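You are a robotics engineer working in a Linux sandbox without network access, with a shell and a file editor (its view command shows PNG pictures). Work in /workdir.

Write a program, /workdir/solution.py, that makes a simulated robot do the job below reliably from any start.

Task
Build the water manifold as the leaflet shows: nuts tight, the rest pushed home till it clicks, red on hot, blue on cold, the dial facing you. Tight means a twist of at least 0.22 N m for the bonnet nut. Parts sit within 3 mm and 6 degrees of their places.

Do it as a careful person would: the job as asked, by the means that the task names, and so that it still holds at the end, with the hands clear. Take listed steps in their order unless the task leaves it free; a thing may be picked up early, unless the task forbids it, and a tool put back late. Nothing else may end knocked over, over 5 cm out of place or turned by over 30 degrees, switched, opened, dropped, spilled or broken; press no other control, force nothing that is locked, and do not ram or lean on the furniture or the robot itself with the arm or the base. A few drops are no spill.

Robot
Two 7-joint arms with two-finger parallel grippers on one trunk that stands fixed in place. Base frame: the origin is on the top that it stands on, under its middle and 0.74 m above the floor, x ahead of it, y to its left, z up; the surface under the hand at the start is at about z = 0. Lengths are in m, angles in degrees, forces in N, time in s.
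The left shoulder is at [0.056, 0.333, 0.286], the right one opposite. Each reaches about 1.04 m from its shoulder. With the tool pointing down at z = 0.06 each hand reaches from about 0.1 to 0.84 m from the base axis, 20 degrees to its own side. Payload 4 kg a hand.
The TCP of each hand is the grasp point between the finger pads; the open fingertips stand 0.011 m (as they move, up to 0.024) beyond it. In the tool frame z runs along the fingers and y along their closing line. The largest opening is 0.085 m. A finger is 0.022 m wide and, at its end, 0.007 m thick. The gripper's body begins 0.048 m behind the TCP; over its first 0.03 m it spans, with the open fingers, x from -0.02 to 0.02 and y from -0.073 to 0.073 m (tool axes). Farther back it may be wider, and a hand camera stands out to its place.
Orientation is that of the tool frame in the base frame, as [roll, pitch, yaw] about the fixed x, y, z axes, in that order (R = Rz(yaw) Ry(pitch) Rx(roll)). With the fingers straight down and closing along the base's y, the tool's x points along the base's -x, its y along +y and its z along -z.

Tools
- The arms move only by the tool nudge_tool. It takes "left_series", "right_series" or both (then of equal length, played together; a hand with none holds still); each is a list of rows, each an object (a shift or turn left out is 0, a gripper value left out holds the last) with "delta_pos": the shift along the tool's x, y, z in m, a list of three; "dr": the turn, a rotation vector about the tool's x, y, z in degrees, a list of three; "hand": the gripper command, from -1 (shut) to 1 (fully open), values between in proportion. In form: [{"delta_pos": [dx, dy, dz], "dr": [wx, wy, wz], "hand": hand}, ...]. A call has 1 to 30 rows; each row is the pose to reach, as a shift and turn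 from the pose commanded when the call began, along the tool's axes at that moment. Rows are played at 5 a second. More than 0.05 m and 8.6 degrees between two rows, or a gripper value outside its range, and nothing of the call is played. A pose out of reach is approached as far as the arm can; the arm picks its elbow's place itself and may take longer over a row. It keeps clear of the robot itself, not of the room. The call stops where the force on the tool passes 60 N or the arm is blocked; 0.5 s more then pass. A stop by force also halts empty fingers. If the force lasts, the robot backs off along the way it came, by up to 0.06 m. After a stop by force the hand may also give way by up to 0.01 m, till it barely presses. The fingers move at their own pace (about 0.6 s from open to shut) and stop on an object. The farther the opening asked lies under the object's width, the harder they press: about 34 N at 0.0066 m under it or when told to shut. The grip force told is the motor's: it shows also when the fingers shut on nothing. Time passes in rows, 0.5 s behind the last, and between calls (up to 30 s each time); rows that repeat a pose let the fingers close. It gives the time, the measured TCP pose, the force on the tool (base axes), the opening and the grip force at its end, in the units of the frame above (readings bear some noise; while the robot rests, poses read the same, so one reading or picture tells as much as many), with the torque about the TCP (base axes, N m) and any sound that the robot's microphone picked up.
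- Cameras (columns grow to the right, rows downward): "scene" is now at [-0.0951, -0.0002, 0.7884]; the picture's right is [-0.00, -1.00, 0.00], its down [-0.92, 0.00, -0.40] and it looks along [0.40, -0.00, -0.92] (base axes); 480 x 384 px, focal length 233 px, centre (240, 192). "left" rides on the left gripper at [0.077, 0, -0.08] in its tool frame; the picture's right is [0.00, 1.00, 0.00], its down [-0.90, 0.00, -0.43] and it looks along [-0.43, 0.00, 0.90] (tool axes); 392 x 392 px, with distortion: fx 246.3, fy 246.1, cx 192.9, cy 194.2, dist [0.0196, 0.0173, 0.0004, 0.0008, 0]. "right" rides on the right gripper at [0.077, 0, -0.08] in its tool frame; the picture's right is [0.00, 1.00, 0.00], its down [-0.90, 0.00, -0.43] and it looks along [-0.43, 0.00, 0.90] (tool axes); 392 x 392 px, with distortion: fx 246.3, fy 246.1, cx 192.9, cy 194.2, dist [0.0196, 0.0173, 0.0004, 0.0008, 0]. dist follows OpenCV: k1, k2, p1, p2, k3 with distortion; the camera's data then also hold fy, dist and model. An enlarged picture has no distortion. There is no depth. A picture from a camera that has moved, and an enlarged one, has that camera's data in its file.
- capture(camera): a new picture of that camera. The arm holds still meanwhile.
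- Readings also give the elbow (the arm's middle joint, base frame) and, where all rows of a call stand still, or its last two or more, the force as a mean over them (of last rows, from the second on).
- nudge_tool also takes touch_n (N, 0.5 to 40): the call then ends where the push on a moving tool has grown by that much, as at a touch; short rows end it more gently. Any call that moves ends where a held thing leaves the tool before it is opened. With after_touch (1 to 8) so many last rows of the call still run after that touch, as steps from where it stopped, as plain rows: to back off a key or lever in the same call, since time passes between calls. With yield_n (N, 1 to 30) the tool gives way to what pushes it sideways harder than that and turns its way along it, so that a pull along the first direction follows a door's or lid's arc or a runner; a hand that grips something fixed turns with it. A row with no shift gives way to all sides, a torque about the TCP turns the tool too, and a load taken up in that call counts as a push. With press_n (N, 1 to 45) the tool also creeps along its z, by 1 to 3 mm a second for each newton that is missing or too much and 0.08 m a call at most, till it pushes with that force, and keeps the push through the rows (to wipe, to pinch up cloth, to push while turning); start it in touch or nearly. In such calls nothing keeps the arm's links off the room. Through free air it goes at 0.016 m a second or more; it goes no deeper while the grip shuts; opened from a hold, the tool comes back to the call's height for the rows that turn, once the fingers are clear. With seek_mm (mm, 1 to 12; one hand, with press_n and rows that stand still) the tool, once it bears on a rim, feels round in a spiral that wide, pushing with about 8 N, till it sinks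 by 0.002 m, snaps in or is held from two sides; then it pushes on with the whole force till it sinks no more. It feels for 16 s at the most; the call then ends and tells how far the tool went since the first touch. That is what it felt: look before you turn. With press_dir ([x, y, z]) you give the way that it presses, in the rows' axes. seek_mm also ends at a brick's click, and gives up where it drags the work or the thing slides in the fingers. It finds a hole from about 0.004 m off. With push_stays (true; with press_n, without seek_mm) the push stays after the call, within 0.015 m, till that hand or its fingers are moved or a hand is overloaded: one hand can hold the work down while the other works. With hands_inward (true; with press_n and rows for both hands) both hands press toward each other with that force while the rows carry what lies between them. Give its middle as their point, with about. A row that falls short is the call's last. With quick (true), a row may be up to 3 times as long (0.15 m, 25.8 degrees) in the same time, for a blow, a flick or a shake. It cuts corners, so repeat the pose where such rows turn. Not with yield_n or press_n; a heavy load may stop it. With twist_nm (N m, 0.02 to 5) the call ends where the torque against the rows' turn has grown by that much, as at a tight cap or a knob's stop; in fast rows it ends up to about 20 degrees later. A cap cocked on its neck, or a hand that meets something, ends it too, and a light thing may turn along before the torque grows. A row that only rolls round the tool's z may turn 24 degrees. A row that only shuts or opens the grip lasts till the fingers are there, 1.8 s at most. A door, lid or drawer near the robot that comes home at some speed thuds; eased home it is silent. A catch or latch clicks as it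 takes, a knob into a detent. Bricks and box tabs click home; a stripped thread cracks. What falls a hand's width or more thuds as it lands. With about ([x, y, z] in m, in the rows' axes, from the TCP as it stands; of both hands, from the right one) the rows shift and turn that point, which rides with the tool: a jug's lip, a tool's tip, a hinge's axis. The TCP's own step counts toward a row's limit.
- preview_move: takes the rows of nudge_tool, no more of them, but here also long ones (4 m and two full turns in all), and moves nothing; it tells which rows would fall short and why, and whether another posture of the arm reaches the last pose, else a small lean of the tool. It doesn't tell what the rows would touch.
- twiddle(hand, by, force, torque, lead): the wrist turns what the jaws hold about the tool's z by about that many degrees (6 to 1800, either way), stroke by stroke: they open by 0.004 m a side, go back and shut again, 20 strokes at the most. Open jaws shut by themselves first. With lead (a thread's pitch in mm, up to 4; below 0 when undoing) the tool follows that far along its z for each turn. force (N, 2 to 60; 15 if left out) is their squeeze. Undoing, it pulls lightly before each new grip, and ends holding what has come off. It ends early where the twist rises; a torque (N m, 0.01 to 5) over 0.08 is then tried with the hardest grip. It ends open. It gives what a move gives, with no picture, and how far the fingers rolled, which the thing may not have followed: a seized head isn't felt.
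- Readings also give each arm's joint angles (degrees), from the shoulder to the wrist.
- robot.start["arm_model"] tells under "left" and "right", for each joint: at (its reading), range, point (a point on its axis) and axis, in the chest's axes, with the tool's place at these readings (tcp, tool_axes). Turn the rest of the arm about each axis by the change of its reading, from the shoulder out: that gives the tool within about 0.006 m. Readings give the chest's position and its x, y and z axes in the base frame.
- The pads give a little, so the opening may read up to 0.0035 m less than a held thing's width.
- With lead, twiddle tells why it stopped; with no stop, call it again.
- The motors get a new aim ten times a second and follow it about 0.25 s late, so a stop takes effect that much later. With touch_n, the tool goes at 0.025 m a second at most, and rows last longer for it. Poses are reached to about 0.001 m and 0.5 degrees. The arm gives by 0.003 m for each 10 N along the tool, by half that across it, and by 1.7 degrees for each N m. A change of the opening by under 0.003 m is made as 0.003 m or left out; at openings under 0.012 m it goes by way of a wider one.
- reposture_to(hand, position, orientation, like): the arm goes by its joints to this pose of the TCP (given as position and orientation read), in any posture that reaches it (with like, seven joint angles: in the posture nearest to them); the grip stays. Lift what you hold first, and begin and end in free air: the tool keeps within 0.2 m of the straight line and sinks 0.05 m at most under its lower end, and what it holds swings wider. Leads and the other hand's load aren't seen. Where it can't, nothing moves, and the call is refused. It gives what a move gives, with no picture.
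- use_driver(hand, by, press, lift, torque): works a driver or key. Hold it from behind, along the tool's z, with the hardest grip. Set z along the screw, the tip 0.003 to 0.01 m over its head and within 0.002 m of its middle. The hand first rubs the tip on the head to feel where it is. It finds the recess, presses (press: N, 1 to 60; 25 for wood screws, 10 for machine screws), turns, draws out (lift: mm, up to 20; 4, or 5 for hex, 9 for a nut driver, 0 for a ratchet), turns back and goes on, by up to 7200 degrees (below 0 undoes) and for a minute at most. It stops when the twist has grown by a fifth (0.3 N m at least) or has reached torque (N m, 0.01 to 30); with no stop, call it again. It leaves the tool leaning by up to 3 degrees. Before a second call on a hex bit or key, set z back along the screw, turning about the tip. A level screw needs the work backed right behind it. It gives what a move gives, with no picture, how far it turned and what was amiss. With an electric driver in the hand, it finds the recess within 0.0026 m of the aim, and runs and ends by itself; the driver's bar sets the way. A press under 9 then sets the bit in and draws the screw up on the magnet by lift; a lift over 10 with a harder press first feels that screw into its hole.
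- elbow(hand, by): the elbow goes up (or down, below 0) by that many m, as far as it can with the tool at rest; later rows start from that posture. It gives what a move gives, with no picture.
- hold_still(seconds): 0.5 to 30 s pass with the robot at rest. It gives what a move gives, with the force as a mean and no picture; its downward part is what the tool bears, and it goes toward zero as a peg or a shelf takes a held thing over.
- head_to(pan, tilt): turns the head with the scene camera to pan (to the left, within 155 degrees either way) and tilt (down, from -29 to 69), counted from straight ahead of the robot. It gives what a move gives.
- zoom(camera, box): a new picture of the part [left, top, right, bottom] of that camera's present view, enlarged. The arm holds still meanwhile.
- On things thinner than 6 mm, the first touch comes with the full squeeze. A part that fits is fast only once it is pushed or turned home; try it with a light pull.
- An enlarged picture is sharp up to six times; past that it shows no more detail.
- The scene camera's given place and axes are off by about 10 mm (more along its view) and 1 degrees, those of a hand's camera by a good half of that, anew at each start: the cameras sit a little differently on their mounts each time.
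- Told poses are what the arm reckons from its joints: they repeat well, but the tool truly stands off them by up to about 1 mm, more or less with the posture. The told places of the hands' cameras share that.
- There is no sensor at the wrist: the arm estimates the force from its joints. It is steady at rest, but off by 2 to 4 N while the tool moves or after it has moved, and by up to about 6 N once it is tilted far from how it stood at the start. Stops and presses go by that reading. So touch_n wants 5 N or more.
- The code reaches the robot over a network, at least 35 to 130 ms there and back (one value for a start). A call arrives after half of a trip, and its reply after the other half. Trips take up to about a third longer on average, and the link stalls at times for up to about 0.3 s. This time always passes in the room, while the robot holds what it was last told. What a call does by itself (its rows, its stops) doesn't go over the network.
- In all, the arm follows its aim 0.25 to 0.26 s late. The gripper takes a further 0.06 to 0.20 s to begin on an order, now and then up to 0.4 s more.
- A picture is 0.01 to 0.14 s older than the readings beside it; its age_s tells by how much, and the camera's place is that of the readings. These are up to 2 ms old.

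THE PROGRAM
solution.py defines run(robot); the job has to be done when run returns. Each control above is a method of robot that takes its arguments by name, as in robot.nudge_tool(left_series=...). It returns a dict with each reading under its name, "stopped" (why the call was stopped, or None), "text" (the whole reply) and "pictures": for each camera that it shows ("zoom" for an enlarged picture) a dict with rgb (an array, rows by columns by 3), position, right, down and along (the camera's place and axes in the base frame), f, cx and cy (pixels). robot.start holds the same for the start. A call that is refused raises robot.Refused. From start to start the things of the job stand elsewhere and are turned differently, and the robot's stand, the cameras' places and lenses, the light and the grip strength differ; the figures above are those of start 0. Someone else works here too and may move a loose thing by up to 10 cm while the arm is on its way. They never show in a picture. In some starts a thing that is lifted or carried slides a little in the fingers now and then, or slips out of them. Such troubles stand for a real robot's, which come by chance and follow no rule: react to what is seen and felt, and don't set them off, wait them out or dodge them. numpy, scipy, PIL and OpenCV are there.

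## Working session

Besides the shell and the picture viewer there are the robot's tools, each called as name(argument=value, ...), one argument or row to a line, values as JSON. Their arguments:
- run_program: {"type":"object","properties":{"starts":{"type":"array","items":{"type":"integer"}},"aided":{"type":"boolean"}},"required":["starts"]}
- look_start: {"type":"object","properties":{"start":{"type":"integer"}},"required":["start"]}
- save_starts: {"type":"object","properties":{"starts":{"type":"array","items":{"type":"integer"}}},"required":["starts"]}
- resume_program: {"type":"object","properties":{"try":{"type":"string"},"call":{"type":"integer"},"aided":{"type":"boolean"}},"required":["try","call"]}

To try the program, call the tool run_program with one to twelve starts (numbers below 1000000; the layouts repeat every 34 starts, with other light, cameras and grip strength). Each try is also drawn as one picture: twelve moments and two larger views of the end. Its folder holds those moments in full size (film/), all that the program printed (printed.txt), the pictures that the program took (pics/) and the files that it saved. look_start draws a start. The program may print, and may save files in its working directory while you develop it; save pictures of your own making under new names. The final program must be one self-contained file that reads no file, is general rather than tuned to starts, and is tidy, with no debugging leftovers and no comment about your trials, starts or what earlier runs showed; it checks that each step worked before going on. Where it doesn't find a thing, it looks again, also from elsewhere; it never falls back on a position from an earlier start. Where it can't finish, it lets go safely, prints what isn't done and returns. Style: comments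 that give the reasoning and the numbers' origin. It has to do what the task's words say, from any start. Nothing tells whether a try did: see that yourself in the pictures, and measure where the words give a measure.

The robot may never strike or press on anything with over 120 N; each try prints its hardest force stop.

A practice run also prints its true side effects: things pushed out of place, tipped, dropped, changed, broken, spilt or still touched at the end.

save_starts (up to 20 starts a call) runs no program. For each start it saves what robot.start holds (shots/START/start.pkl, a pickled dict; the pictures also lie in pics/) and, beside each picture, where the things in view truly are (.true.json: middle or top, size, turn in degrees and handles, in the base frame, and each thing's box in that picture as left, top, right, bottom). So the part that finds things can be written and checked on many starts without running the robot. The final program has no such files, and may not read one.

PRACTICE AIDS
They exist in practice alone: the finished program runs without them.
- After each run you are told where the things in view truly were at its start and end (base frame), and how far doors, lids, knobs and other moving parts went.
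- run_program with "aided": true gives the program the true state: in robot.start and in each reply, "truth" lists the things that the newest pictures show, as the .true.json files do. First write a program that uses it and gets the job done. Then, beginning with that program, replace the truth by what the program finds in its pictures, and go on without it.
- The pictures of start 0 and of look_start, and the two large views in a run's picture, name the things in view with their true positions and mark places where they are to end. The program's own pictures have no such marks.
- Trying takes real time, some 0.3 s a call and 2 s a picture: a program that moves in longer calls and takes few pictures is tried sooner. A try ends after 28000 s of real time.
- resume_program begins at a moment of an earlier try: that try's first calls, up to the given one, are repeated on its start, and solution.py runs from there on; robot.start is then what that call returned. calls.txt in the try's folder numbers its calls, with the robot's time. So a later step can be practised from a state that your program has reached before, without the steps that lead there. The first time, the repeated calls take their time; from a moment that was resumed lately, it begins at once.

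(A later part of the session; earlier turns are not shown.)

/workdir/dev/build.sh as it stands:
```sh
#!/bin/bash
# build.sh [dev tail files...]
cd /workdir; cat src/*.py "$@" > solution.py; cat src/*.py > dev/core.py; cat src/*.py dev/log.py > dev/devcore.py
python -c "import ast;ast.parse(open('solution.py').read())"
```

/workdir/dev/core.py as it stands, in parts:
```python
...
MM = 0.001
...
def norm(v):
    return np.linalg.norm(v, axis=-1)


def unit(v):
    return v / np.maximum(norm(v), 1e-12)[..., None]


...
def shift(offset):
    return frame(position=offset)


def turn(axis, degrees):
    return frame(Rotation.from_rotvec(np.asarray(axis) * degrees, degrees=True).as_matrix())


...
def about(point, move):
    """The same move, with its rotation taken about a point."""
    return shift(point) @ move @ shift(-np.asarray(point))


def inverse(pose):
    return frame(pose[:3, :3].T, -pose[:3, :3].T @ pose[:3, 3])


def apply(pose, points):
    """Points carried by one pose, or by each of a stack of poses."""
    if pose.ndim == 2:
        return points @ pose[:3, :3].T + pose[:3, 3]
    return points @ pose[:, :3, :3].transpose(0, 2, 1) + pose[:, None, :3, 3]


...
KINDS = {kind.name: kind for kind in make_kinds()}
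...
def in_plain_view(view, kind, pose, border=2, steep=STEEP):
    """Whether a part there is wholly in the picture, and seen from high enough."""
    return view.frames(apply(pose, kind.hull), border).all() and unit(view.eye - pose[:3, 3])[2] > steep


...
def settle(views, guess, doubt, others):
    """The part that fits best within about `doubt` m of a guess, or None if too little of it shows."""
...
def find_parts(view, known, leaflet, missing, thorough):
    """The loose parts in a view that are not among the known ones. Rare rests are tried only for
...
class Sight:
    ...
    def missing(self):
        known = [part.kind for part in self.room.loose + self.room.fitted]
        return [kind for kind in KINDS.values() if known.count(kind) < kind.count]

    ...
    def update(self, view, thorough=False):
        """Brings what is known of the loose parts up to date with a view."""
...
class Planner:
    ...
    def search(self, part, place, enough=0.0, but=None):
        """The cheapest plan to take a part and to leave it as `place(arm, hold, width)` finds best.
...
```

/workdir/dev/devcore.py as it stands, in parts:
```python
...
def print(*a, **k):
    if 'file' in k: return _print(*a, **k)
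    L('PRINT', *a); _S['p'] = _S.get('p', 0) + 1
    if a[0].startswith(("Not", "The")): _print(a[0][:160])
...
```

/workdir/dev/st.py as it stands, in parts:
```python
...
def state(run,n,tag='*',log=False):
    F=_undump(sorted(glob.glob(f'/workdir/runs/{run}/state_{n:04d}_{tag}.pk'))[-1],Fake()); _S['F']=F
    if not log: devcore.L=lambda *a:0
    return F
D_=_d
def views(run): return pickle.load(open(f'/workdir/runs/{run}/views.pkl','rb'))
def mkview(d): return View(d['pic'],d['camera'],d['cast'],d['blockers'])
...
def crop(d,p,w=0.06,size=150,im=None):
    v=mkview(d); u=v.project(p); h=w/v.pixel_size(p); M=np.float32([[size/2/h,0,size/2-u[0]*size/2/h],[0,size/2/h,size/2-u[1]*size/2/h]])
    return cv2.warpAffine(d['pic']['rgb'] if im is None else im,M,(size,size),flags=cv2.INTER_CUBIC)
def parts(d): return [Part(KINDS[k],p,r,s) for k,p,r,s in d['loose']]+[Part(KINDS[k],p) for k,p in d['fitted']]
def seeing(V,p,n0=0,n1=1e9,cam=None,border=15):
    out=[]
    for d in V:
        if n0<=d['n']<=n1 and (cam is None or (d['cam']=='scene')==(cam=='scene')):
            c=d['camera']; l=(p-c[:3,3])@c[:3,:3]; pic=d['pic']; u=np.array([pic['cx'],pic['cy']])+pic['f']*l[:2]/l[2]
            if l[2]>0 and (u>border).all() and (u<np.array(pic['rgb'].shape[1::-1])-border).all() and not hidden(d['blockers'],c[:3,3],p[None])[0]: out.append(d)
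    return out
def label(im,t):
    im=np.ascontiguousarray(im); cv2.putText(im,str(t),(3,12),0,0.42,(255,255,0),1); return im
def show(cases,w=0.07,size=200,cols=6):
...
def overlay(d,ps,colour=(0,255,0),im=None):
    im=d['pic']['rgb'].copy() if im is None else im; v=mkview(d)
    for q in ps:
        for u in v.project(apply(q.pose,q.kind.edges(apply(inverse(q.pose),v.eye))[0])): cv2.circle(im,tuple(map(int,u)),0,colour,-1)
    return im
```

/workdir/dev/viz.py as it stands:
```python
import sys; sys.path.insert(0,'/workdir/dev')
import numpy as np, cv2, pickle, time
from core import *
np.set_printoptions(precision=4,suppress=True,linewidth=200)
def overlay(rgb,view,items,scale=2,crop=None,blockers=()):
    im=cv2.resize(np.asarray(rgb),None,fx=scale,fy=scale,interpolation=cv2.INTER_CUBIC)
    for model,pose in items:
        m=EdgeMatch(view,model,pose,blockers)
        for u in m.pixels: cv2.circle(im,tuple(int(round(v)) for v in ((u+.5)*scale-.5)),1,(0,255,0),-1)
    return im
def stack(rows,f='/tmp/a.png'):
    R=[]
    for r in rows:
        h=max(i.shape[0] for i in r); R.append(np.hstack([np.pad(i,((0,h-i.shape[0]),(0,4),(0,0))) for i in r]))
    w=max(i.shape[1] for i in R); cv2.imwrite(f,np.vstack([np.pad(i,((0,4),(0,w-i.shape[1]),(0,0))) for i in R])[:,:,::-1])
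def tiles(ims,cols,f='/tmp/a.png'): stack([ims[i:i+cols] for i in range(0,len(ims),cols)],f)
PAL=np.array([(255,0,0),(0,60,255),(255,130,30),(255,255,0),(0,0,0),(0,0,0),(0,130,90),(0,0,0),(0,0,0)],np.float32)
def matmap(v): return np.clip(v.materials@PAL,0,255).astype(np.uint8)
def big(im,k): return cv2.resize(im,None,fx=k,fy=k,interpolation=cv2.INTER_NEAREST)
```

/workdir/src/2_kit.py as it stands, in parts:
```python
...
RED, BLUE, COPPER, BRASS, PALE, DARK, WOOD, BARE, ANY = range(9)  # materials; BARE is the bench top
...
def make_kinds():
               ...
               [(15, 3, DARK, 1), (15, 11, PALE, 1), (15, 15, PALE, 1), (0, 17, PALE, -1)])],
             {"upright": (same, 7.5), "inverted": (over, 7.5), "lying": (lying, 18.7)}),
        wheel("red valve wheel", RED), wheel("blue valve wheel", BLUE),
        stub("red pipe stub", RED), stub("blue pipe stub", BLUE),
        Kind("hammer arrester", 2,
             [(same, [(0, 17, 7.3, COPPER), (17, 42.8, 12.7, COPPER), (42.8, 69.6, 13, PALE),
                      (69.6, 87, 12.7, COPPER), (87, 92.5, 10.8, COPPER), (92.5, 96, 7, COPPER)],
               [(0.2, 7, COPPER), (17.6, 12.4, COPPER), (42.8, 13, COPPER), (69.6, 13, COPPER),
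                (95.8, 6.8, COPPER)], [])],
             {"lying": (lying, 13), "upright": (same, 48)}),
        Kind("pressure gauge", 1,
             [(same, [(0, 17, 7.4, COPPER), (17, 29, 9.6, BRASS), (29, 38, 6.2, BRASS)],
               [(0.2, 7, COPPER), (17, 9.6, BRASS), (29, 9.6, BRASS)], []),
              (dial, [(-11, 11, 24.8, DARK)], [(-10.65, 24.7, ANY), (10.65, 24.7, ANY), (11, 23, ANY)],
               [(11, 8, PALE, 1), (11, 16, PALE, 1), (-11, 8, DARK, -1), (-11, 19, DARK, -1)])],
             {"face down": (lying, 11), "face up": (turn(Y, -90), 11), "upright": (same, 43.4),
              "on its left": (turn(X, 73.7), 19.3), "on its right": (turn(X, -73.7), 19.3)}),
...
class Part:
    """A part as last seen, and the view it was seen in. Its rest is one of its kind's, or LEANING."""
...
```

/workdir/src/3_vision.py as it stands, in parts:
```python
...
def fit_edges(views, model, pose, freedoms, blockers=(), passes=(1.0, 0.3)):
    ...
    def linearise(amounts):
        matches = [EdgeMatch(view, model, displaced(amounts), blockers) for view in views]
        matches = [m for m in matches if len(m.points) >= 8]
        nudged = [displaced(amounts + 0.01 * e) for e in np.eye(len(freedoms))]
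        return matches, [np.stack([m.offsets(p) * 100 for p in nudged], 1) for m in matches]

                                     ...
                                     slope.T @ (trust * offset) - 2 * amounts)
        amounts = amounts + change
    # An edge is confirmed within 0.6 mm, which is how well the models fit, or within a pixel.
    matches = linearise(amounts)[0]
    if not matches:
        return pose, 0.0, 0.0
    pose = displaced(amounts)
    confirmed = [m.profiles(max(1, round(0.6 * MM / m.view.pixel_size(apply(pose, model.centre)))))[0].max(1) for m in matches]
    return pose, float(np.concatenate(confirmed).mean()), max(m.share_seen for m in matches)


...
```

View /tmp/a.png

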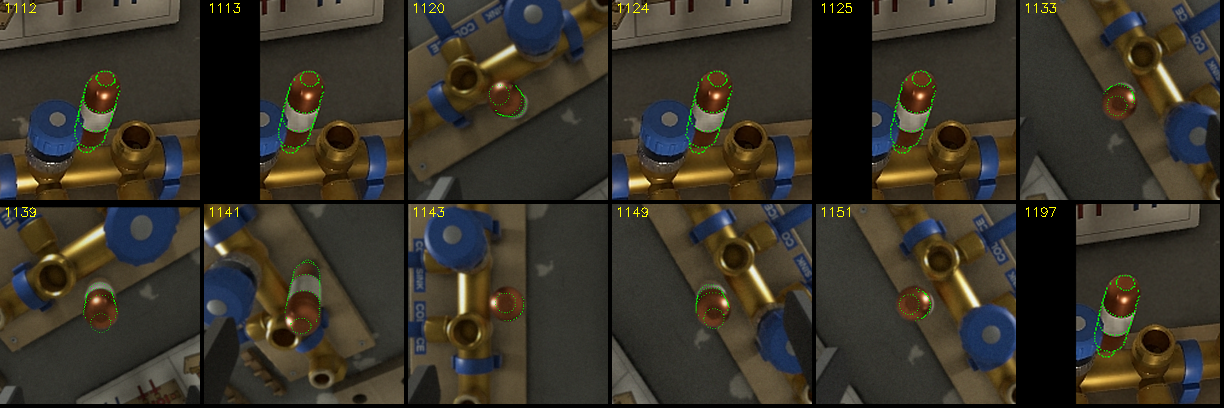

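```bash
cd /workdir && awk '$1>=146 && $1<=214' runs/030_start103/log.txt | grep -E "look_closer  |still_there|view|Drag|drag" | cut -c1-150 | tail -14; awk '$1>=208 && $1<=214' runs/030_start103/log.txt | cut -c1-170 | head -16; dev/py <<'E'
V=views('030_start103'); devcore.L=lambda *a:0
k=KINDS['valve cartridge']; p=np.array([-0.035,0.0438,0.041])
ims=[]
for d in seeing(V['views'],p,136,250):
    near=[q for q in parts(d) if q.kind is k and norm(q.centre-p)<0.03]
    print(d['n'],d['tag'],[D_(q) for q in near])
    ims.append(label(crop(d,p,0.08,200,overlay(d,near)),d['n']))
tiles(ims[:18],6)
F=state('030_start103',214); print([D_(q) for q in F.room.loose if q.kind is k])
E
```

```text
 195    607   464    still_there right <valve cartridge upright [  59.3 -186.2   26. ] s0.70>
 196    607   465      . view right still_there
 196    607   466    =still_there True 
 200    615   468      . view right hold_at_rest
 203    624   473          . view right measure_hold
 203    624   473        =measure_hold view 
 203    624   473      =carry ([[  0.  -67.9  62. ] z[0.0, 0.0, 1.0]], view) 
 203    624   473      local_shift view list41
 208    634   478      . view right seen_in
 208    634   480  =next_move (Drag(left <valve cartridge lying [-31.7  43.8  28. ] s0.51> way [-26.  15.   0.] tool [[-41.   33.1  64. ] z[-0.13, -0.
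 208    634   480  drag Drag(left <valve cartridge lying [-31.7  43.8  28. ] s0.51> way [-26.  15.   0.] tool [[-41.   33.1  64. ] z[-0.13, -0.22, -0.
 213    647   484    still_there left <valve cartridge lying [-31.7  43.8  28. ] s0.51>
 214    647   484      . view left still_there
 214    647   485    =still_there False 
 208    634   478      . view right seen_in
 208    634   478      judge seen_in valve cartridge moved [ 0.2 -0.2  0. ] turned [0. 0. 0.] score 0.77 seen 0.73
 208    634   478    =seen_in [[  0.2 -68.1  62. ] z[0.0, 0.0, 1.0]] 
 208    634   478  =confirm [[  0.2 -68.1  62. ] z[0.0, 0.0, 1.0]] 
 208    634   478  take_stock (valve cartridge, valve cartridge)
 208    634   478  =take_stock  missing ['valve cartridge']
 208    634   478  next_move (<cartridge@68>, <cartridge@-135>)
 208    634   480  =next_move (Drag(left <valve cartridge lying [-31.7  43.8  28. ] s0.51> way [-26.  15.   0.] tool [[-41.   33.1  64. ] z[-0.13, -0.22, -0.97]]), None) 
 208    634   480  drag Drag(left <valve cartridge lying [-31.7  43.8  28. ] s0.51> way [-26.  15.   0.] tool [[-41.   33.1  64. ] z[-0.13, -0.22, -0.97]])
 208    634   480    travel right [[  34.1 -224.3 1150.7] z[0.85, -0.0, 0.53]] arr(7,)
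 210    641   482    travel left [[-41.   33.1 134. ] z[-0.13, -0.22, -0.97]] arr(7,) arr(0, 3)
 213    647   484    . nudge l n2  p[-41.2  33.  133.1] gap 42.8 f[ 1.5  0.5 -0.9]
 213    647   484    still_there left <valve cartridge lying [-31.7  43.8  28. ] s0.51>
 214    647   484      . view left still_there
 214    647   485    =still_there False 
 214    647   485  take_stock (valve cartridge, valve cartridge)
139 seen_in []
142 seen_in []
144 seen_in []
146 seen_in []
149 survey []
150 survey ['<valve cartridge lying [-29.6014  41.7639  28.    ] s0.69>']
189 look_closer ['<valve cartridge lying [-28.9502  41.8168  28.    ] s0.69>']
214 still_there ['<valve cartridge lying [-31.72    43.7971  28.    ] s0.51>']
247 survey ['<valve cartridge leaning [-34.3854  46.8653  25.4019] s0.70>']
249 survey ['<valve cartridge leaning [-34.3854  46.8653  25.4019] s0.70>']
['<valve cartridge leaning [-34.3854  46.8653  25.4019] s0.70>']
```

View /tmp/a.png

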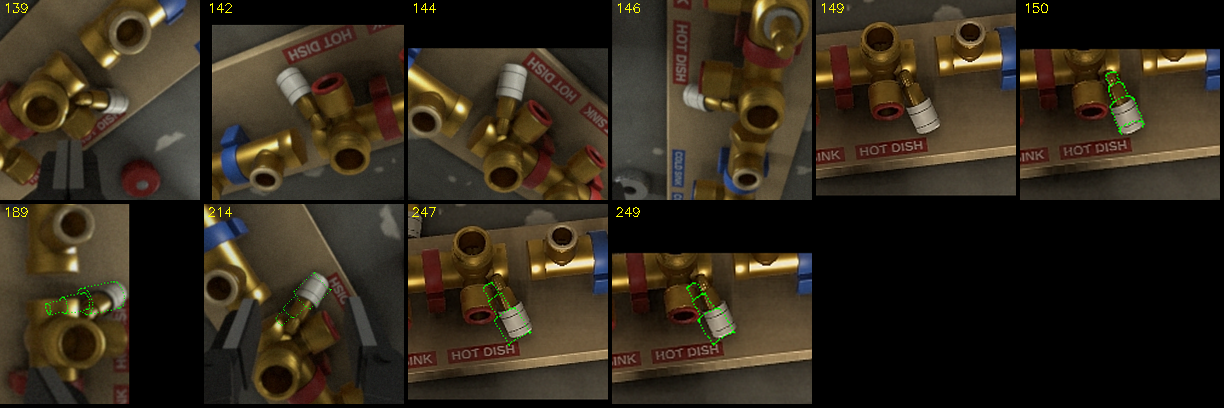

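```bash
cd /workdir && grep -E "DROP|PRINT|LOST" runs/030_start112/log.txt | grep -v "stress drop" | cut -c1-150 | uniq -f3 | head -40; grep -E "DROP|PRINT|LOST" runs/030_start107/log.txt | grep -v "stress drop" | awk '$1>1000 && $1<1200' | cut -c1-150 | uniq -f3; dev/py <<'E'
for r,p in (('030_start112',[0.18,0.185,0.015]),('030_start117',[0.668,-0.749,0.02])):
    print(apply(inverse(views(r)['bench'][0]),np.array(p))*1000)
show([('030_start112',[0.18,0.185,0.015],1053,1400,5),('030_start117',[0.668,-0.749,0.02],340,1400,2),('030_start107',[0,135,110],1060,1120,2),('030_start103',[0,135,110],312,330,5),('030_start103',[0,135,110],393,420,5)],w=0.16)
E
```

```text
  75    190   193          DROP pressure gauge [-215.6 -107.3   81.8]
  77    194   195  PRINT Setback: a pressure gauge slipped out of the fingers.
  89    219   212          DROP valve cartridge [-165.3  270.1  146.9]
  91    222   213  PRINT Setback: a valve cartridge slipped out of the fingers.
 331    898   577        DROP blue pipe stub [-180.   225.3   93.1]
 333    902   578  PRINT Setback: a blue pipe stub slipped out of the fingers.
 356    964   641  PRINT Setback: the fingers did not get hold of a valve cartridge.
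 378   1024   670          DROP valve cartridge [-99.   21.4 110.2]
 380   1027   672  PRINT Setback: a valve cartridge slipped out of the fingers.
 391   1052   687        DROP hammer arrester [-152.4  131.    95.8]
 393   1055   688  PRINT Setback: a hammer arrester slipped out of the fingers.
 406   1079   705        DROP valve cartridge [-123.6   -4.9   86.5]
 408   1082   708  PRINT Setback: a valve cartridge slipped out of the fingers.
 421   1116   725  PRINT Setback: the fingers did not get hold of a valve cartridge.
 428   1136   735          DROP valve cartridge [-73.7   0.1 100.8]
 430   1139   736  PRINT Setback: a valve cartridge slipped out of the fingers.
 454   1194   771        DROP red valve wheel [-195.4  -67.6   77.6]
 456   1197   772  PRINT Setback: a red valve wheel slipped out of the fingers.
 557   1695  1051          DROP bonnet nut [  74.7 -258.4  148.5]
 559   1698  1053  PRINT Setback: a bonnet nut slipped out of the fingers.
 602   1893  1180          DROP red valve wheel [  3.7 255.4 106.8]
 604   1896  1182  PRINT Setback: a red valve wheel slipped out of the fingers.
 619   1930  1208  PRINT Setback: the left arm was stopped: stopped (left hand): the held thing left the tool; the commanded pose is now the measured 
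 619   1930  1208  PRINT Setback: a red valve wheel slipped out of the fingers.
 673   2067  1288  PRINT Setback: the right arm was stopped: stopped (right hand): the held thing left the tool; the commanded pose is now the measure
 673   2067  1288  PRINT Setback: a blue valve wheel slipped out of the fingers.
 687   2094  1306          DROP blue valve wheel [-18.4  -8.6 150.2]
 689   2097  1308  PRINT Setback: a blue valve wheel slipped out of the fingers.
1003   3037  1834  PRINT Setback: no blue valve wheel is to be found.
1003   3037  1835  LOST ['the blue valve wheel at y = -135 mm'] ['blue valve wheel', 'blue pipe stub']
1053   3146  1892  PRINT Setback: no blue pipe stub is to be found.
1053   3146  1894  LOST ['the blue pipe stub at y = -135 mm'] ['blue pipe stub']
1067   3187  1917          DROP hammer arrester [-28.6 200.  146.7]
1069   3190  1918  PRINT Setback: a hammer arrester slipped out of the fingers.
1139   3450  2115          DROP hammer arrester [  0.5 199.7 139.9]
1141   3453  2116  PRINT Setback: a hammer arrester slipped out of the fingers.
1150   3477  2128  PRINT Setback: the hammer arrester at y = 200 mm has not stayed in its seat.
1186   3582  2193          DROP hammer arrester [ 70.8 245.7 136.7]
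1188   3585  2194  PRINT Setback: a hammer arrester slipped out of the fingers.
1234   3696  2272    PRINT The dial is 1.2 degrees from facing the front.
1068   3890  2947  PRINT Setback: the red valve wheel at y = 135 mm did not click.
1122   4016  3022          DROP blue valve wheel [ -35.4 -119.3  153.8]
1124   4020  3024  PRINT Setback: a blue valve wheel slipped out of the fingers.
1178   4207  3157          DROP red pipe stub [-134.7  203.1   97. ]
1180   4211  3158  PRINT Setback: a red pipe stub slipped out of the fingers.
[-195.44    239.9015   15.1691]
[ 292.7421 -594.3409   19.9629]
```

View /tmp/a.png

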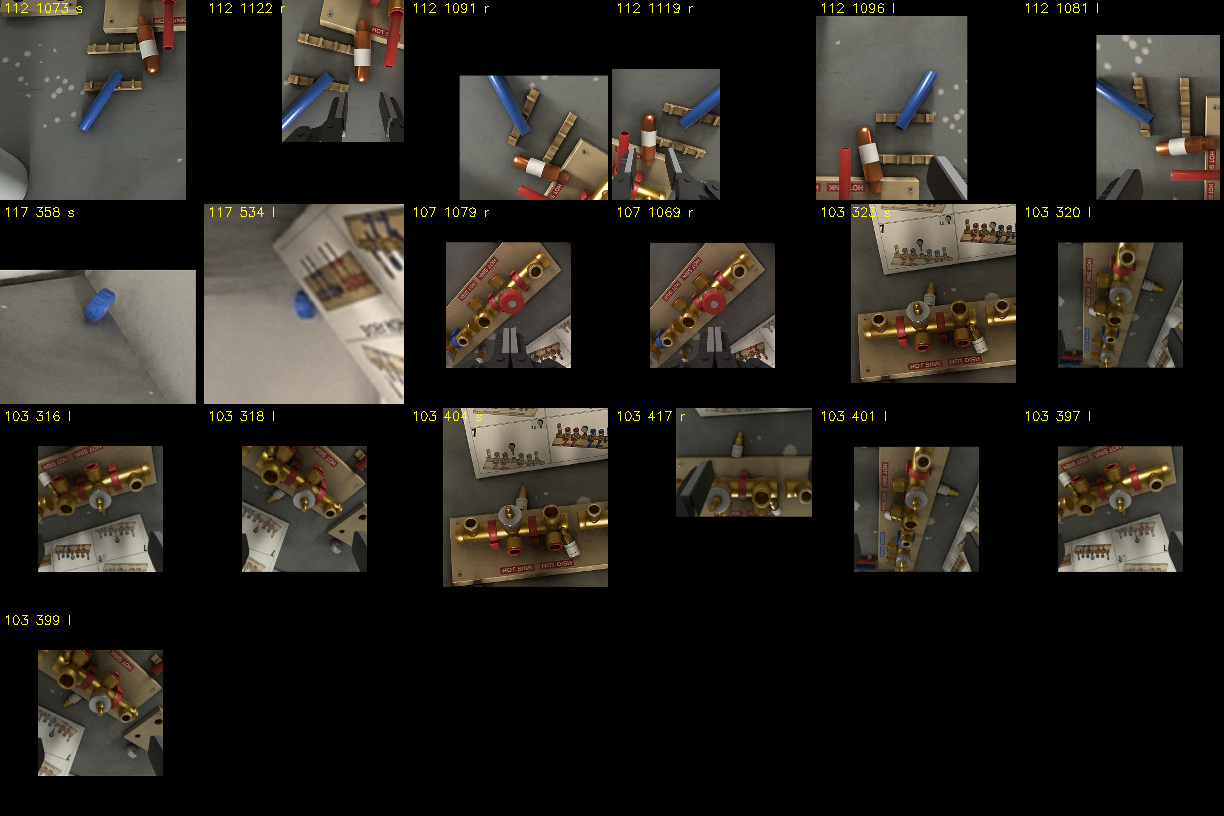

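```bash
cd /workdir && awk '$1>=1030 && $1<=1082' runs/030_start107/log.txt | grep -v -E "like|view|travel" | cut -c1-170 | head -60; dev/py <<'E'
V=views('030_start112'); devcore.L=lambda *a:0
k=KINDS['blue pipe stub']; p=np.array([-0.1954,0.2399,0.015])
n=0
for d in seeing(V['views'],p,333,1060):
    near=[q for q in parts(d) if norm(q.centre-p)<0.05]
    if n<14 or d['n']>1000: print(d['n'],d['tag'],[D_(q) for q in near])
    n+=1
E
```

```text
1030   3710  2847    . nudge l n17 {'touch_n': 8} p[  -0.7 -134.6  104.9] gap 52.1 f[1.6 1.3 0.4]
1031   3761  2876    . twidd l n0 {'by': 720} p[   0.7 -134.9  102.3] gap 57.4 f[ 1.6  0.4 -1.8] fingers rolled: 720.0
1032   3802  2898    . twidd l n0 {'by': 720} p[   0.7 -135.2  101.1] gap 57.4 f[ 1.3  1.1 -1.9] fingers rolled: 370.0 stopped: the twist at the wrist rose to the torque 
1033   3805  2899    . nudge l n8  p[   0.4 -135.2  171.2] gap 57.4 f[ 1.4  0.4 -1.6]
1033   3805  2899  take_stock (red valve wheel, blue valve wheel, blue valve wheel)
1033   3805  2899  =take_stock  missing ['bonnet nut']
1033   3805  2899  next_move (<wheel@135>, <wheel@-68>, <wheel@-135>)
1033   3805  2899  =next_move (Plan(0.7 right <red valve wheel upright [-284.8  195.     9.5] s0.88> w40 tilt 15/15), <wheel@135>) 
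1033   3805  2899  pick Plan(0.7 right <red valve wheel upright [-284.8  195.     9.5] s0.88> w40 tilt 15/15)
1037   3817  2904    still_there right <red valve wheel upright [-284.8  195.     9.5] s0.88>
1038   3817  2906    =still_there True 
1039   3820  2906    . nudge r n3  p[-272.1  176.4   95.1] gap 55.9 f[-1.7  2.   0.2]
1040   3824  2908    . nudge r n17 {'touch_n': 8} p[-281.8  192.6   28.3] gap 55.9 f[-2.8  1.7  0. ]
1041   3826  2908    . nudge r n2  p[-281.7  192.8   28.1] gap 38.8 f[-3.3  1.7  0.1]
1041   3826  2908    hold_at_rest Plan(0.7 right <red valve wheel upright [-283.3  196.1    9.5] s0.89> w40 tilt 15/15)
1042   3826  2909      judge settle red valve wheel moved [-0.7 -0.   0. ] turned [0. 0. 0.] score 0.89 seen 1.00
1042   3826  2909    =hold_at_rest Held([[ 3.6  0.1 28.1] z[-0.26, 0.0, -0.96]] n55 True) 
1043   3829  2910    . nudge r n6  p[-272.   177.6  106.3] gap 38.8 f[-3.4  0.9  0.5]
1043   3829  2910  =pick True 
1043   3829  2910  put_in <wheel@135>
1043   3829  2910    offer <wheel@135> (0, 0)
1043   3829  2910      carry fn 0.024 [   0.    0. 1000.]
1045   3842  2918        measure_hold
1046   3842  2919      =local_shift [ 0.3  0.  -0.1] 
1047   3844  2920      . nudge r n5 {'touch_n': 8} p[ -3.6 137.  145. ] gap 38.8 f[-1.5  3.   0.1]
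1048   3847  2922      . nudge r n13 {'touch_n': 10} p[ -3.3 137.1 129.6] gap 38.8 f[-1.6 -0.6  1.2]
1048   3847  2922    =offer True 
1048   3847  2922    push right <wheel@135>
1049   3850  2924      . nudge r n15 {'touch_n': 20} p[ -2.9 137.3 117.8] gap 38.8 f[-3.   1.5  2.6]
1050   3852  2925      . nudge r n3  p[ -2.9 137.3 117.9] gap 38.8 f[-2.5  2.2  0.6]
1050   3852  2925    fill <wheel@135>
1050   3852  2925    let_go
1051   3853  2926      . nudge r n2  p[ -2.9 137.3 117.9] gap 48.6 f[-1.8  1.9  1.3]
1052   3855  2927      . nudge r n8  p[-18.6 146.2 185. ] gap 48.6 f[-1.8  1.7  0.5]
1052   3855  2927  confirm <wheel@135>
1052   3855  2927    seen_in right <wheel@135>
1053   3855  2927      judge seen_in red valve wheel moved [ 0.1  0.3 -1.8] turned [0. 0. 0.] score 0.16 seen 1.00
1054   3857  2928    seen_in right <wheel@135>
1055   3857  2928      judge seen_in red valve wheel moved [-0.  -0.  -0.6] turned [0. 0. 0.] score 0.16 seen 1.00
1056   3861  2930    seen_in right <wheel@135>
1057   3861  2930      judge seen_in red valve wheel moved [ 0.1 -0.2 -1.2] turned [0. 0. 0.] score 0.15 seen 1.00
1058   3866  2932    seen_in right <wheel@135>
1059   3866  2932      judge seen_in red valve wheel moved [ -0.1   0.5 -11. ] turned [0. 0. 0.] score 0.86 seen 1.00
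1059   3866  2932    =seen_in [[ -0.1 135.2  92. ] z[0.0, 0.0, 1.0]] 
1059   3866  2932  =confirm [[ -0.1 135.2  92. ] z[0.0, 0.0, 1.0]] 
1059   3866  2932  press_home <wheel@135>
1059   3866  2932    go_above arr(24, 4, 4) 0 <red valve wheel leaning [ -0.1 134.7 111.5] s1.00>
1061   3869  2933      . nudge r n2  p[  0.7 134.5 221.8] gap 0.0 f[-1.9  2.8  0.3]
1061   3869  2933    =go_above (right, [[  0.  134.7 152.2] z[0.0, 0.0, -1.0]]) 
1062   3873  2934    . nudge r n16 {'touch_n': 8} p[ -0.2 134.2 152.3] gap 0.0 f[-2.4  2.5 -0.9]
1063   3876  2935    . nudge r n15 {'touch_n': 8} p[  0.  134.9 140.7] gap 0.0 f[-3.2  1.9  0.7]
1064   3879  2938    . nudge r n10 {'press_n': 38} p[  0.1 135.6 133. ] gap 0.0 f[ -9.4 -10.5  37.4]
1065   3883  2941    . nudge r n14 {'press_n': 38} p[  0.6 136.3 133. ] gap 0.0 f[-9.9 -8.6 39. ]
1066   3886  2945    . nudge r n14 {'press_n': 38} p[  2.1 137.8 133. ] gap 0.0 f[-8.4 -5.  36.2]
1067   3888  2946    . nudge r n5  p[  2.2 136.4 148.2] gap 0.0 f[-3.2  3.2  0. ]
1068   3890  2947    . nudge r n6  p[  2.  135.9 218.2] gap 0.0 f[-1.6  2.5  0.8]
1068   3890  2947  !press_home: the red valve wheel at y = 135 mm did not click
1068   3890  2947  PRINT Setback: the red valve wheel at y = 135 mm did not click.
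1068   3890  2947  confirm <wheel@135>
1068   3890  2947    seen_in right <wheel@135>
336 survey ['<valve cartridge leaning [-167.5403  268.8527   18.9524] s0.62>']
337 survey ['<valve cartridge leaning [-167.5403  268.8527   18.9524] s0.62>']
345 look_closer ['<valve cartridge leaning [-167.5403  268.8527   18.9524] s0.62>']
350 still_there ['<valve cartridge leaning [-167.5403  268.8527   18.9524] s0.62>', '<blue pipe stub leaning [-188.8274  237.8456   21.6658] s0.77>']
356 pick ['<valve cartridge leaning [-168.2441  268.5061   21.1897] s0.51>', '<blue pipe stub leaning [-187.2204  239.0559   17.512 ] s0.72>']
361 still_there ['<valve cartridge leaning [-167.7573  271.2543   20.7359] s0.55>', '<blue pipe stub leaning [-186.5039  238.6127   18.3636] s0.69>']
367 pick ['<valve cartridge leaning [-167.1778  273.7165   19.1883] s0.61>', '<blue pipe stub leaning [-186.4523  238.7057   18.5049] s0.70>']
372 still_there ['<valve cartridge leaning [-167.4151  274.1192   18.296 ] s0.52>', '<blue pipe stub leaning [-186.1293  238.9156   19.3032] s0.70>']
376 hold_at_rest ['<blue pipe stub leaning [-185.8049  238.6415   18.6608] s0.69>']
382 survey ['<blue pipe stub leaning [-185.8049  238.6415   18.6608] s0.69>']
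396 survey ['<blue pipe stub leaning [-185.8049  238.6415   18.6608] s0.69>']
411 survey ['<blue pipe stub leaning [-185.8049  238.6415   18.6608] s0.69>']
433 survey ['<blue pipe stub leaning [-185.8049  238.6415   18.6608] s0.69>']
459 survey ['<blue pipe stub leaning [-185.8049  238.6415   18.6608] s0.69>']
1007 still_there []
1011 hold_at_rest []
1059 still_there []
```

```bash
cd /workdir && python - <<'E'
import glob,re,collections,numpy as np
S=collections.defaultdict(list)
for f in sorted(glob.glob('runs/029_*/log.txt')+glob.glob('runs/030_*/log.txt')):
    for l in open(f):
        m=re.search(r'judge seen_in (.*) moved \[(.*?)\].* score (\S+) seen (\S+)',l)
        if m: S[m[1].split()[-1]].append((float(m[3]),float(m[2].split()[2]),float(m[4])))
for k,v in S.items(): print(k,len(v),np.sort(np.array(v)[:,0]).round(2).tolist() if len(v)<130 else np.percentile(np.array(v)[:,0],[0,5,10,20,50]))
E
dev/py <<'E'
V=views('030_start112'); devcore.L=lambda *a:0
k=KINDS['blue pipe stub']; p=np.array([-0.1954,0.2399,0.015])
last=None; ims=[]
for d in V['views']:
    near=[D_(q) for q in parts(d) if norm(q.centre-p)<0.05 and q.kind is k]
    if near!=last: print(d['n'],d['tag'],near)
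    last=near
print([(d['n'],d['tag']) for d in seeing(V['views'],p,440,1060)])
E
grep -n -E "missing" runs/030_start112/log.txt | awk '$2>440' | sed 's/.*missing//' | uniq -c | head -20
```

```text
cartridge 77 [0.1, 0.1, 0.13, 0.17, 0.2, 0.23, 0.29, 0.3, 0.31, 0.33, 0.37, 0.38, 0.57, 0.59, 0.64, 0.7, 0.7, 0.7, 0.71, 0.73, 0.74, 0.74, 0.74, 0.74, 0.75, 0.75, 0.75, 0.75, 0.76, 0.76, 0.76, 0.76, 0.77, 0.77, 0.77, 0.77, 0.77, 0.78, 0.78, 0.78, 0.78, 0.78, 0.78, 0.78, 0.78, 0.79, 0.79, 0.79, 0.79, 0.8, 0.8, 0.8, 0.8, 0.8, 0.8, 0.8, 0.8, 0.8, 0.8, 0.8, 0.8, 0.8, 0.81, 0.81, 0.82, 0.83, 0.84, 0.84, 0.85, 0.85, 0.85, 0.86, 0.86, 0.86, 0.87, 0.87, 0.89]
nut 78 [0.0, 0.23, 0.23, 0.26, 0.27, 0.27, 0.28, 0.28, 0.29, 0.31, 0.36, 0.38, 0.4, 0.57, 0.58, 0.59, 0.6, 0.62, 0.62, 0.62, 0.65, 0.66, 0.67, 0.67, 0.67, 0.69, 0.69, 0.69, 0.71, 0.73, 0.74, 0.74, 0.75, 0.76, 0.76, 0.76, 0.77, 0.77, 0.78, 0.78, 0.78, 0.8, 0.8, 0.8, 0.8, 0.8, 0.81, 0.82, 0.82, 0.82, 0.83, 0.83, 0.84, 0.84, 0.85, 0.85, 0.85, 0.86, 0.86, 0.86, 0.86, 0.86, 0.86, 0.87, 0.87, 0.87, 0.89, 0.89, 0.89, 0.89, 0.9, 0.9, 0.9, 0.9, 0.92, 0.92, 0.93, 0.93]
wheel 54 [0.0, 0.0, 0.0, 0.0, 0.0, 0.0, 0.01, 0.02, 0.02, 0.03, 0.03, 0.03, 0.09, 0.12, 0.15, 0.16, 0.16, 0.61, 0.77, 0.77, 0.78, 0.78, 0.78, 0.79, 0.79, 0.8, 0.8, 0.82, 0.82, 0.83, 0.83, 0.83, 0.83, 0.83, 0.84, 0.84, 0.85, 0.85, 0.85, 0.85, 0.86, 0.86, 0.86, 0.86, 0.87, 0.87, 0.88, 0.89, 0.91, 0.91, 0.92, 0.93, 0.94, 0.96]
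gauge 38 [0.51, 0.69, 0.75, 0.75, 0.75, 0.77, 0.77, 0.78, 0.78, 0.78, 0.79, 0.79, 0.81, 0.81, 0.82, 0.82, 0.83, 0.83, 0.84, 0.84, 0.84, 0.85, 0.85, 0.85, 0.85, 0.85, 0.86, 0.86, 0.86, 0.86, 0.87, 0.87, 0.87, 0.87, 0.87, 0.88, 0.88, 0.91]
stub 1 [0.78]
arrester 4 [0.0, 0.05, 0.05, 0.06]
1 find_bench []
350 still_there ['<blue pipe stub leaning [-188.8274  237.8456   21.6658] s0.77>']
356 pick ['<blue pipe stub leaning [-187.2204  239.0559   17.512 ] s0.72>']
361 still_there ['<blue pipe stub leaning [-186.5039  238.6127   18.3636] s0.69>']
367 pick ['<blue pipe stub leaning [-186.4523  238.7057   18.5049] s0.70>']
372 still_there ['<blue pipe stub leaning [-186.1293  238.9156   19.3032] s0.70>']
376 hold_at_rest ['<blue pipe stub leaning [-185.8049  238.6415   18.6608] s0.69>']
727 survey []
[(459, 'survey'), (471, 'measure_hold'), (476, 'seen_in'), (491, 'measure_hold'), (496, 'seen_in'), (676, 'survey'), (680, 'still_there'), (693, 'survey'), (695, 'survey'), (701, 'look_closer'), (727, 'survey'), (728, 'survey'), (735, 'look_closer'), (737, 'look_closer'), (742, 'look_closer'), (747, 'look_closer'), (752, 'look_closer'), (780, 'look_closer'), (825, 'survey'), (826, 'survey'), (871, 'look_closer'), (912, 'survey'), (914, 'survey'), (996, 'survey'), (997, 'survey'), (1007, 'still_there'), (1011, 'hold_at_rest'), (1059, 'still_there')]
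     18  []
      4  ['blue valve wheel']
     75  ['blue valve wheel', 'blue pipe stub']
     36  ['blue pipe stub']
      1  []
      5  ['hammer arrester']
     12  []
```

```bash
cd /workdir && dev/py <<'E'
V=views('030_start112'); devcore.L=lambda *a:0
k=KINDS['blue pipe stub']; p=np.array([-0.1954,0.2399,0.015])
ims=[]
known=[q for d in V['views'] if d['n']==701 for q in parts(d) if q.kind is k and norm(q.centre-p)<0.03]
print(D_(known[0].pose))
for d in seeing(V['views'],p,690,920):
    v=mkview(d); others=d['leaflet']+[s for q in parts(d) if norm(q.centre-p)>0.03 for s in q.solids]
    f=settle([v],known[0],3*MM,others)
    fp,cl=find_parts(v,[q for q in parts(d) if norm(q.centre-p)>0.03],d['leaflet'],[k],True)
    print(d['n'],d['tag'],in_plain_view(v,k,known[0].pose,steep=0.25),D_(f),[D_(x) for x in fp],len(cl))
    ims.append(label(crop(d,p,0.08,200,overlay(d,known)),d['n']))
tiles(ims[:18],6)
E
```

```text
[[-224.9092  267.7799    7.6244] z[0.78, -0.58, 0.22]]
693 survey False <blue pipe stub leaning [-186.4399  238.3133   18.733 ] s0.77> ['<blue pipe stub lying [-136.9035 -245.9501   16.    ] s0.88>'] 12
695 survey True <blue pipe stub leaning [-186.4332  238.2789   18.4994] s0.76> ['<blue pipe stub leaning [-190.1321  235.2951   30.1294] s0.70>'] 0
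701 look_closer True <blue pipe stub leaning [-187.76    239.3918   17.8964] s0.60> [] 10
727 survey True <blue pipe stub leaning [-186.4568  238.2844   18.5386] s0.76> ['<blue pipe stub leaning [-189.8698  235.5249   29.2847] s0.70>'] 0
728 survey False <blue pipe stub leaning [-186.4222  238.3059   18.7396] s0.77> [] 12
735 look_closer True <blue pipe stub leaning [-186.9284  238.7168   19.4199] s0.72> ['<blue pipe stub leaning [-185.8734  237.9998   12.2393] s0.78>'] 0
737 look_closer True <blue pipe stub leaning [-187.7015  238.8342   19.0247] s0.69> [] 6
742 look_closer True <blue pipe stub leaning [-188.8562  240.8716   17.9883] s0.57> [] 10
747 look_closer True <blue pipe stub leaning [-187.493   239.3796   19.4642] s0.72> ['<blue pipe stub leaning [-185.4263  237.8209   30.5601] s0.73>'] 0
752 look_closer True <blue pipe stub leaning [-187.4777  239.1319   19.0617] s0.59> [] 12
780 look_closer True <blue pipe stub leaning [-185.3342  237.9224   18.3008] s0.54> [] 6
825 survey False <blue pipe stub leaning [-186.4116  238.2965   18.7383] s0.77> ['<red pipe stub lying [-136.2353  201.5685   16.    ] s0.94>', '<blue pipe stub lying [-136.9651 -245.9199   16.    ] s0.88>'] 12
826 survey True <blue pipe stub leaning [-186.445   238.2762   18.5453] s0.76> ['<blue pipe stub leaning [-189.8133  235.4896   29.3113] s0.70>'] 0
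871 look_closer True <blue pipe stub leaning [-186.937   239.53     17.5342] s0.75> [] 0
912 survey True <blue pipe stub leaning [-186.4524  238.2257   18.5223] s0.76> ['<blue pipe stub leaning [-189.85    235.4432   29.2992] s0.70>'] 0
914 survey False <blue pipe stub leaning [-186.4136  238.3009   18.7414] s0.76> ['<hammer arrester lying [-143.2497  108.438    13.    ] s0.84>'] 12
```

View /tmp/a.png

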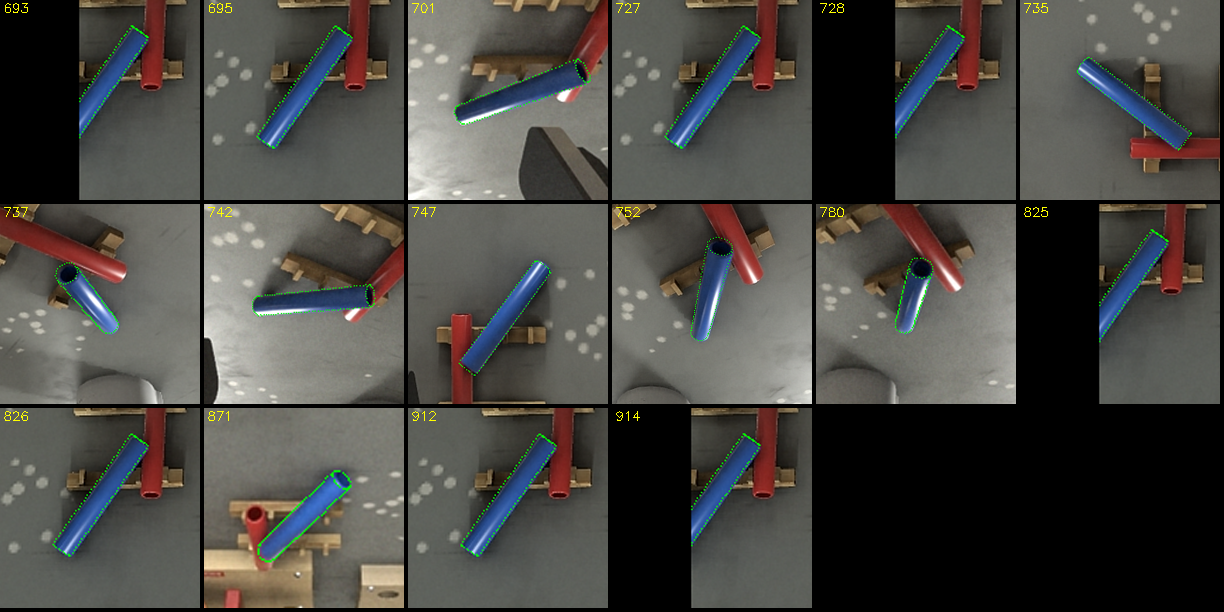

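```bash
cd /workdir && cat >> dev/st.py <<'E'
def replay(run,n0,n1,watch,V=None):
    """Feeds a run's search views into the state dumped at n0, and prints what is known near `watch`."""
    F=state(run,n0); V=V or views(run); last=None
    for d in V['views']:
        if n0<d['n']<=n1 and d['tag'] in ('survey','look_closer','still_there','pick','put_down','drag'):
            v=mkview(d); v.pic,v.cast=d['pic'],d['cast']; F.sight.update(v,d['tag']=='look_closer')
            now=[D_(q) for q in F.room.loose if norm(q.centre-watch)<0.05],[k.name for k in F.sight.missing()]
            if now!=last: print(d['n'],d['tag'],*now,flush=True)
            last=now
    return F
E
ls runs/030_start112 | grep -E "state_06[6-9]|state_07"; dev/py <<'E'
F=replay('030_start112',689,752,np.array([-0.1954,0.2399,0.015]))
print([D_(q) for q in F.sight.refuted],[D_(q) for q in F.room.loose if 'blue' in q.kind.name])
E
```

```text
state_0662_adv.pk
state_0673_adv.pk
state_0673_fail.pk
state_0689_adv.pk
state_0689_fail.pk
state_0769_adv.pk
state_0777_adv.pk
692 survey ['<blue pipe stub leaning [-185.8049  238.6415   18.6608] s0.69>'] ['blue valve wheel']
720 look_closer [] ['blue valve wheel', 'blue pipe stub']
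['<blue pipe stub leaning [-136.8984  246.3671   16.    ] s1.00>', '<valve cartridge leaning [-118.6663   94.0047   10.264 ] s1.00>', '<valve cartridge leaning [-42.2021   1.651   28.    ] s1.00>', '<red valve wheel leaning [-141.1769  -22.3805    9.5   ] s1.00>', '<valve cartridge leaning [-87.8874 -56.1792  10.    ] s1.00>', '<blue pipe stub leaning [-185.8049  238.6415   18.6608] s1.00>'] ['<blue valve wheel upright [-156.2685 -380.4392    9.5   ] s0.87>', '<blue pipe stub lying [-136.9344 -245.8779   16.    ] s0.87>']
```

```bash
cd /workdir && python - <<'E'
import sys; sys.path.insert(0,'dev'); from ed import *
sub('3_vision.py','''        matches = [m for m in matches if len(m.points) >= 8]
''','''        matches = matches * all(len(m.points) >= 8 for m in matches)
''')
sub('3_vision.py','max(m.share_seen for m in matches)','min(m.share_seen for m in matches)')
sub('2_kit.py','''                (95.8, 6.8, COPPER)], [])],''','''                (95.8, 6.8, COPPER)], [(96, 4, COPPER, 1), (92.5, 9, COPPER, 1), (17, 10, COPPER, -1)])],''')
E
dev/build.sh dev/log.py; dev/py <<'E'
import time
V=views('030_start103'); devcore.L=lambda *a:0
k=KINDS['valve cartridge']; p=np.array([-0.035,0.0438,0.041])
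D={d['n']:d for d in V['views']}
def raised(part,old):
    kind=part.kind
    side=unit(np.cross(part.pose[:3,2],Z+1e-3*X))
    for lean in (0,-20,20,-40,40):
        pose=about(part.centre,turn(side,lean))@part.pose
        rise=part.level-apply(pose,kind.hull)[:,2].min()
        ray=old.eye-part.centre
        yield Part(kind,shift(ray*rise/ray[2])@pose)
for a,b,c in ((149,189,150),(189,214,214),(149,214,150),(149,142,150),(149,144,150)):
    part=[q for q in parts(D[c]) if q.kind is k and norm(q.centre-p)<0.03][0]
    vs=[mkview(D[b]),mkview(D[a])]; others=D[b]['leaflet']+[s for q in parts(D[b]) if norm(q.centre-p)>0.03 for s in q.solids]
    t=time.time(); print(a,b,D_(part))
    for g in raised(part,vs[1]):
        f=settle(vs,g,3*MM,others); print('   ',D_(g),'->',D_(f),f and f.pose[:3,2].round(2))
    print(time.time()-t)
E
```

```text
149 189 <valve cartridge lying [-29.6014  41.7639  28.    ] s0.69>
    <valve cartridge leaning [-29.477   41.7454  27.7559] s1.00> -> <valve cartridge leaning [-32.1687  41.7936  28.9585] s0.49> [0.94 0.25 0.22]
    <valve cartridge leaning [-30.9782  41.9679  30.7024] s1.00> -> <valve cartridge leaning [-29.1564  41.7871  29.184 ] s0.45> [ 0.95  0.12 -0.3 ]
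    <valve cartridge leaning [-33.7079  42.3723  36.0601] s1.00> -> <valve cartridge leaning [-34.0618  43.3102  38.0531] s0.52> [0.82 0.31 0.48]
    <valve cartridge leaning [-34.6037  42.5051  37.8184] s1.00> -> None None
    <valve cartridge leaning [-36.8289  42.8348  42.186 ] s1.00> -> <valve cartridge leaning [-33.8478  43.2233  39.4239] s0.54> [0.76 0.28 0.58]
0.38805603981018066
189 214 <valve cartridge lying [-31.72    43.7971  28.    ] s0.51>
    <valve cartridge leaning [-31.8423  43.7925  27.7559] s1.00> -> <valve cartridge leaning [-34.4472  47.113   25.1431] s0.70> [0.89 0.4  0.23]
    <valve cartridge leaning [-30.3654  43.8473  30.7024] s1.00> -> None None
    <valve cartridge leaning [-27.6799  43.9468  36.0601] s1.00> -> <valve cartridge leaning [-33.8919  44.3766  36.6362] s0.62> [0.79 0.35 0.5 ]
    <valve cartridge leaning [-26.7986  43.9795  37.8184] s1.00> -> None None
    <valve cartridge leaning [-24.6093  44.0606  42.186 ] s1.00> -> None None
0.40091466903686523
149 214 <valve cartridge lying [-29.6014  41.7639  28.    ] s0.69>
    <valve cartridge leaning [-29.477   41.7454  27.7559] s1.00> -> <valve cartridge leaning [-32.5591  41.6051  28.5002] s0.38> [0.94 0.26 0.2 ]
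    <valve cartridge leaning [-30.9782  41.9679  30.7024] s1.00> -> <valve cartridge leaning [-32.9597  42.5306  32.9438] s0.39> [ 0.97  0.21 -0.08]
    <valve cartridge leaning [-33.7079  42.3723  36.0601] s1.00> -> <valve cartridge leaning [-34.0553  43.7607  38.452 ] s0.68> [0.79 0.33 0.52]
    <valve cartridge leaning [-34.6037  42.5051  37.8184] s1.00> -> <valve cartridge leaning [-35.1465  46.2253  39.0907] s0.42> [ 0.76  0.2  -0.62]
    <valve cartridge leaning [-36.8289  42.8348  42.186 ] s1.00> -> <valve cartridge leaning [-34.3498  43.5971  41.0275] s0.68> [0.74 0.3  0.6 ]
0.40480756759643555
149 142 <valve cartridge lying [-29.6014  41.7639  28.    ] s0.69>
    <valve cartridge leaning [-29.477   41.7454  27.7559] s1.00> -> <valve cartridge leaning [-31.8221  40.7336  31.4965] s0.68> [0.91 0.25 0.33]
    <valve cartridge leaning [-30.9782  41.9679  30.7024] s1.00> -> <valve cartridge leaning [-30.6138  41.7836  30.0242] s0.51> [ 0.96  0.14 -0.22]
    <valve cartridge leaning [-33.7079  42.3723  36.0601] s1.00> -> <valve cartridge leaning [-33.8925  42.3236  37.2072] s0.69> [0.87 0.27 0.41]
    <valve cartridge leaning [-34.6037  42.5051  37.8184] s1.00> -> <valve cartridge leaning [-31.776   44.6526  36.9395] s0.40> [ 0.82  0.   -0.57]
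    <valve cartridge leaning [-36.8289  42.8348  42.186 ] s1.00> -> <valve cartridge leaning [-35.7637  43.351   40.9885] s0.68> [0.87 0.27 0.42]
0.3929259777069092
149 144 <valve cartridge lying [-29.6014  41.7639  28.    ] s0.69>
    <valve cartridge leaning [-29.477   41.7454  27.7559] s1.00> -> <valve cartridge leaning [-32.177   45.0665  32.4864] s0.64> [0.84 0.36 0.41]
    <valve cartridge leaning [-30.9782  41.9679  30.7024] s1.00> -> <valve cartridge leaning [-31.1179  45.8148  31.3767] s0.54> [0.9  0.43 0.03]
    <valve cartridge leaning [-33.7079  42.3723  36.0601] s1.00> -> <valve cartridge leaning [-33.832   43.5598  38.3292] s0.66> [0.82 0.32 0.48]
    <valve cartridge leaning [-34.6037  42.5051  37.8184] s1.00> -> <valve cartridge leaning [-32.4612  47.4164  38.2169] s0.39> [ 0.79  0.25 -0.56]
    <valve cartridge leaning [-36.8289  42.8348  42.186 ] s1.00> -> <valve cartridge leaning [-34.6842  43.6742  41.2625] s0.69> [0.77 0.33 0.55]
0.4043161869049072
```

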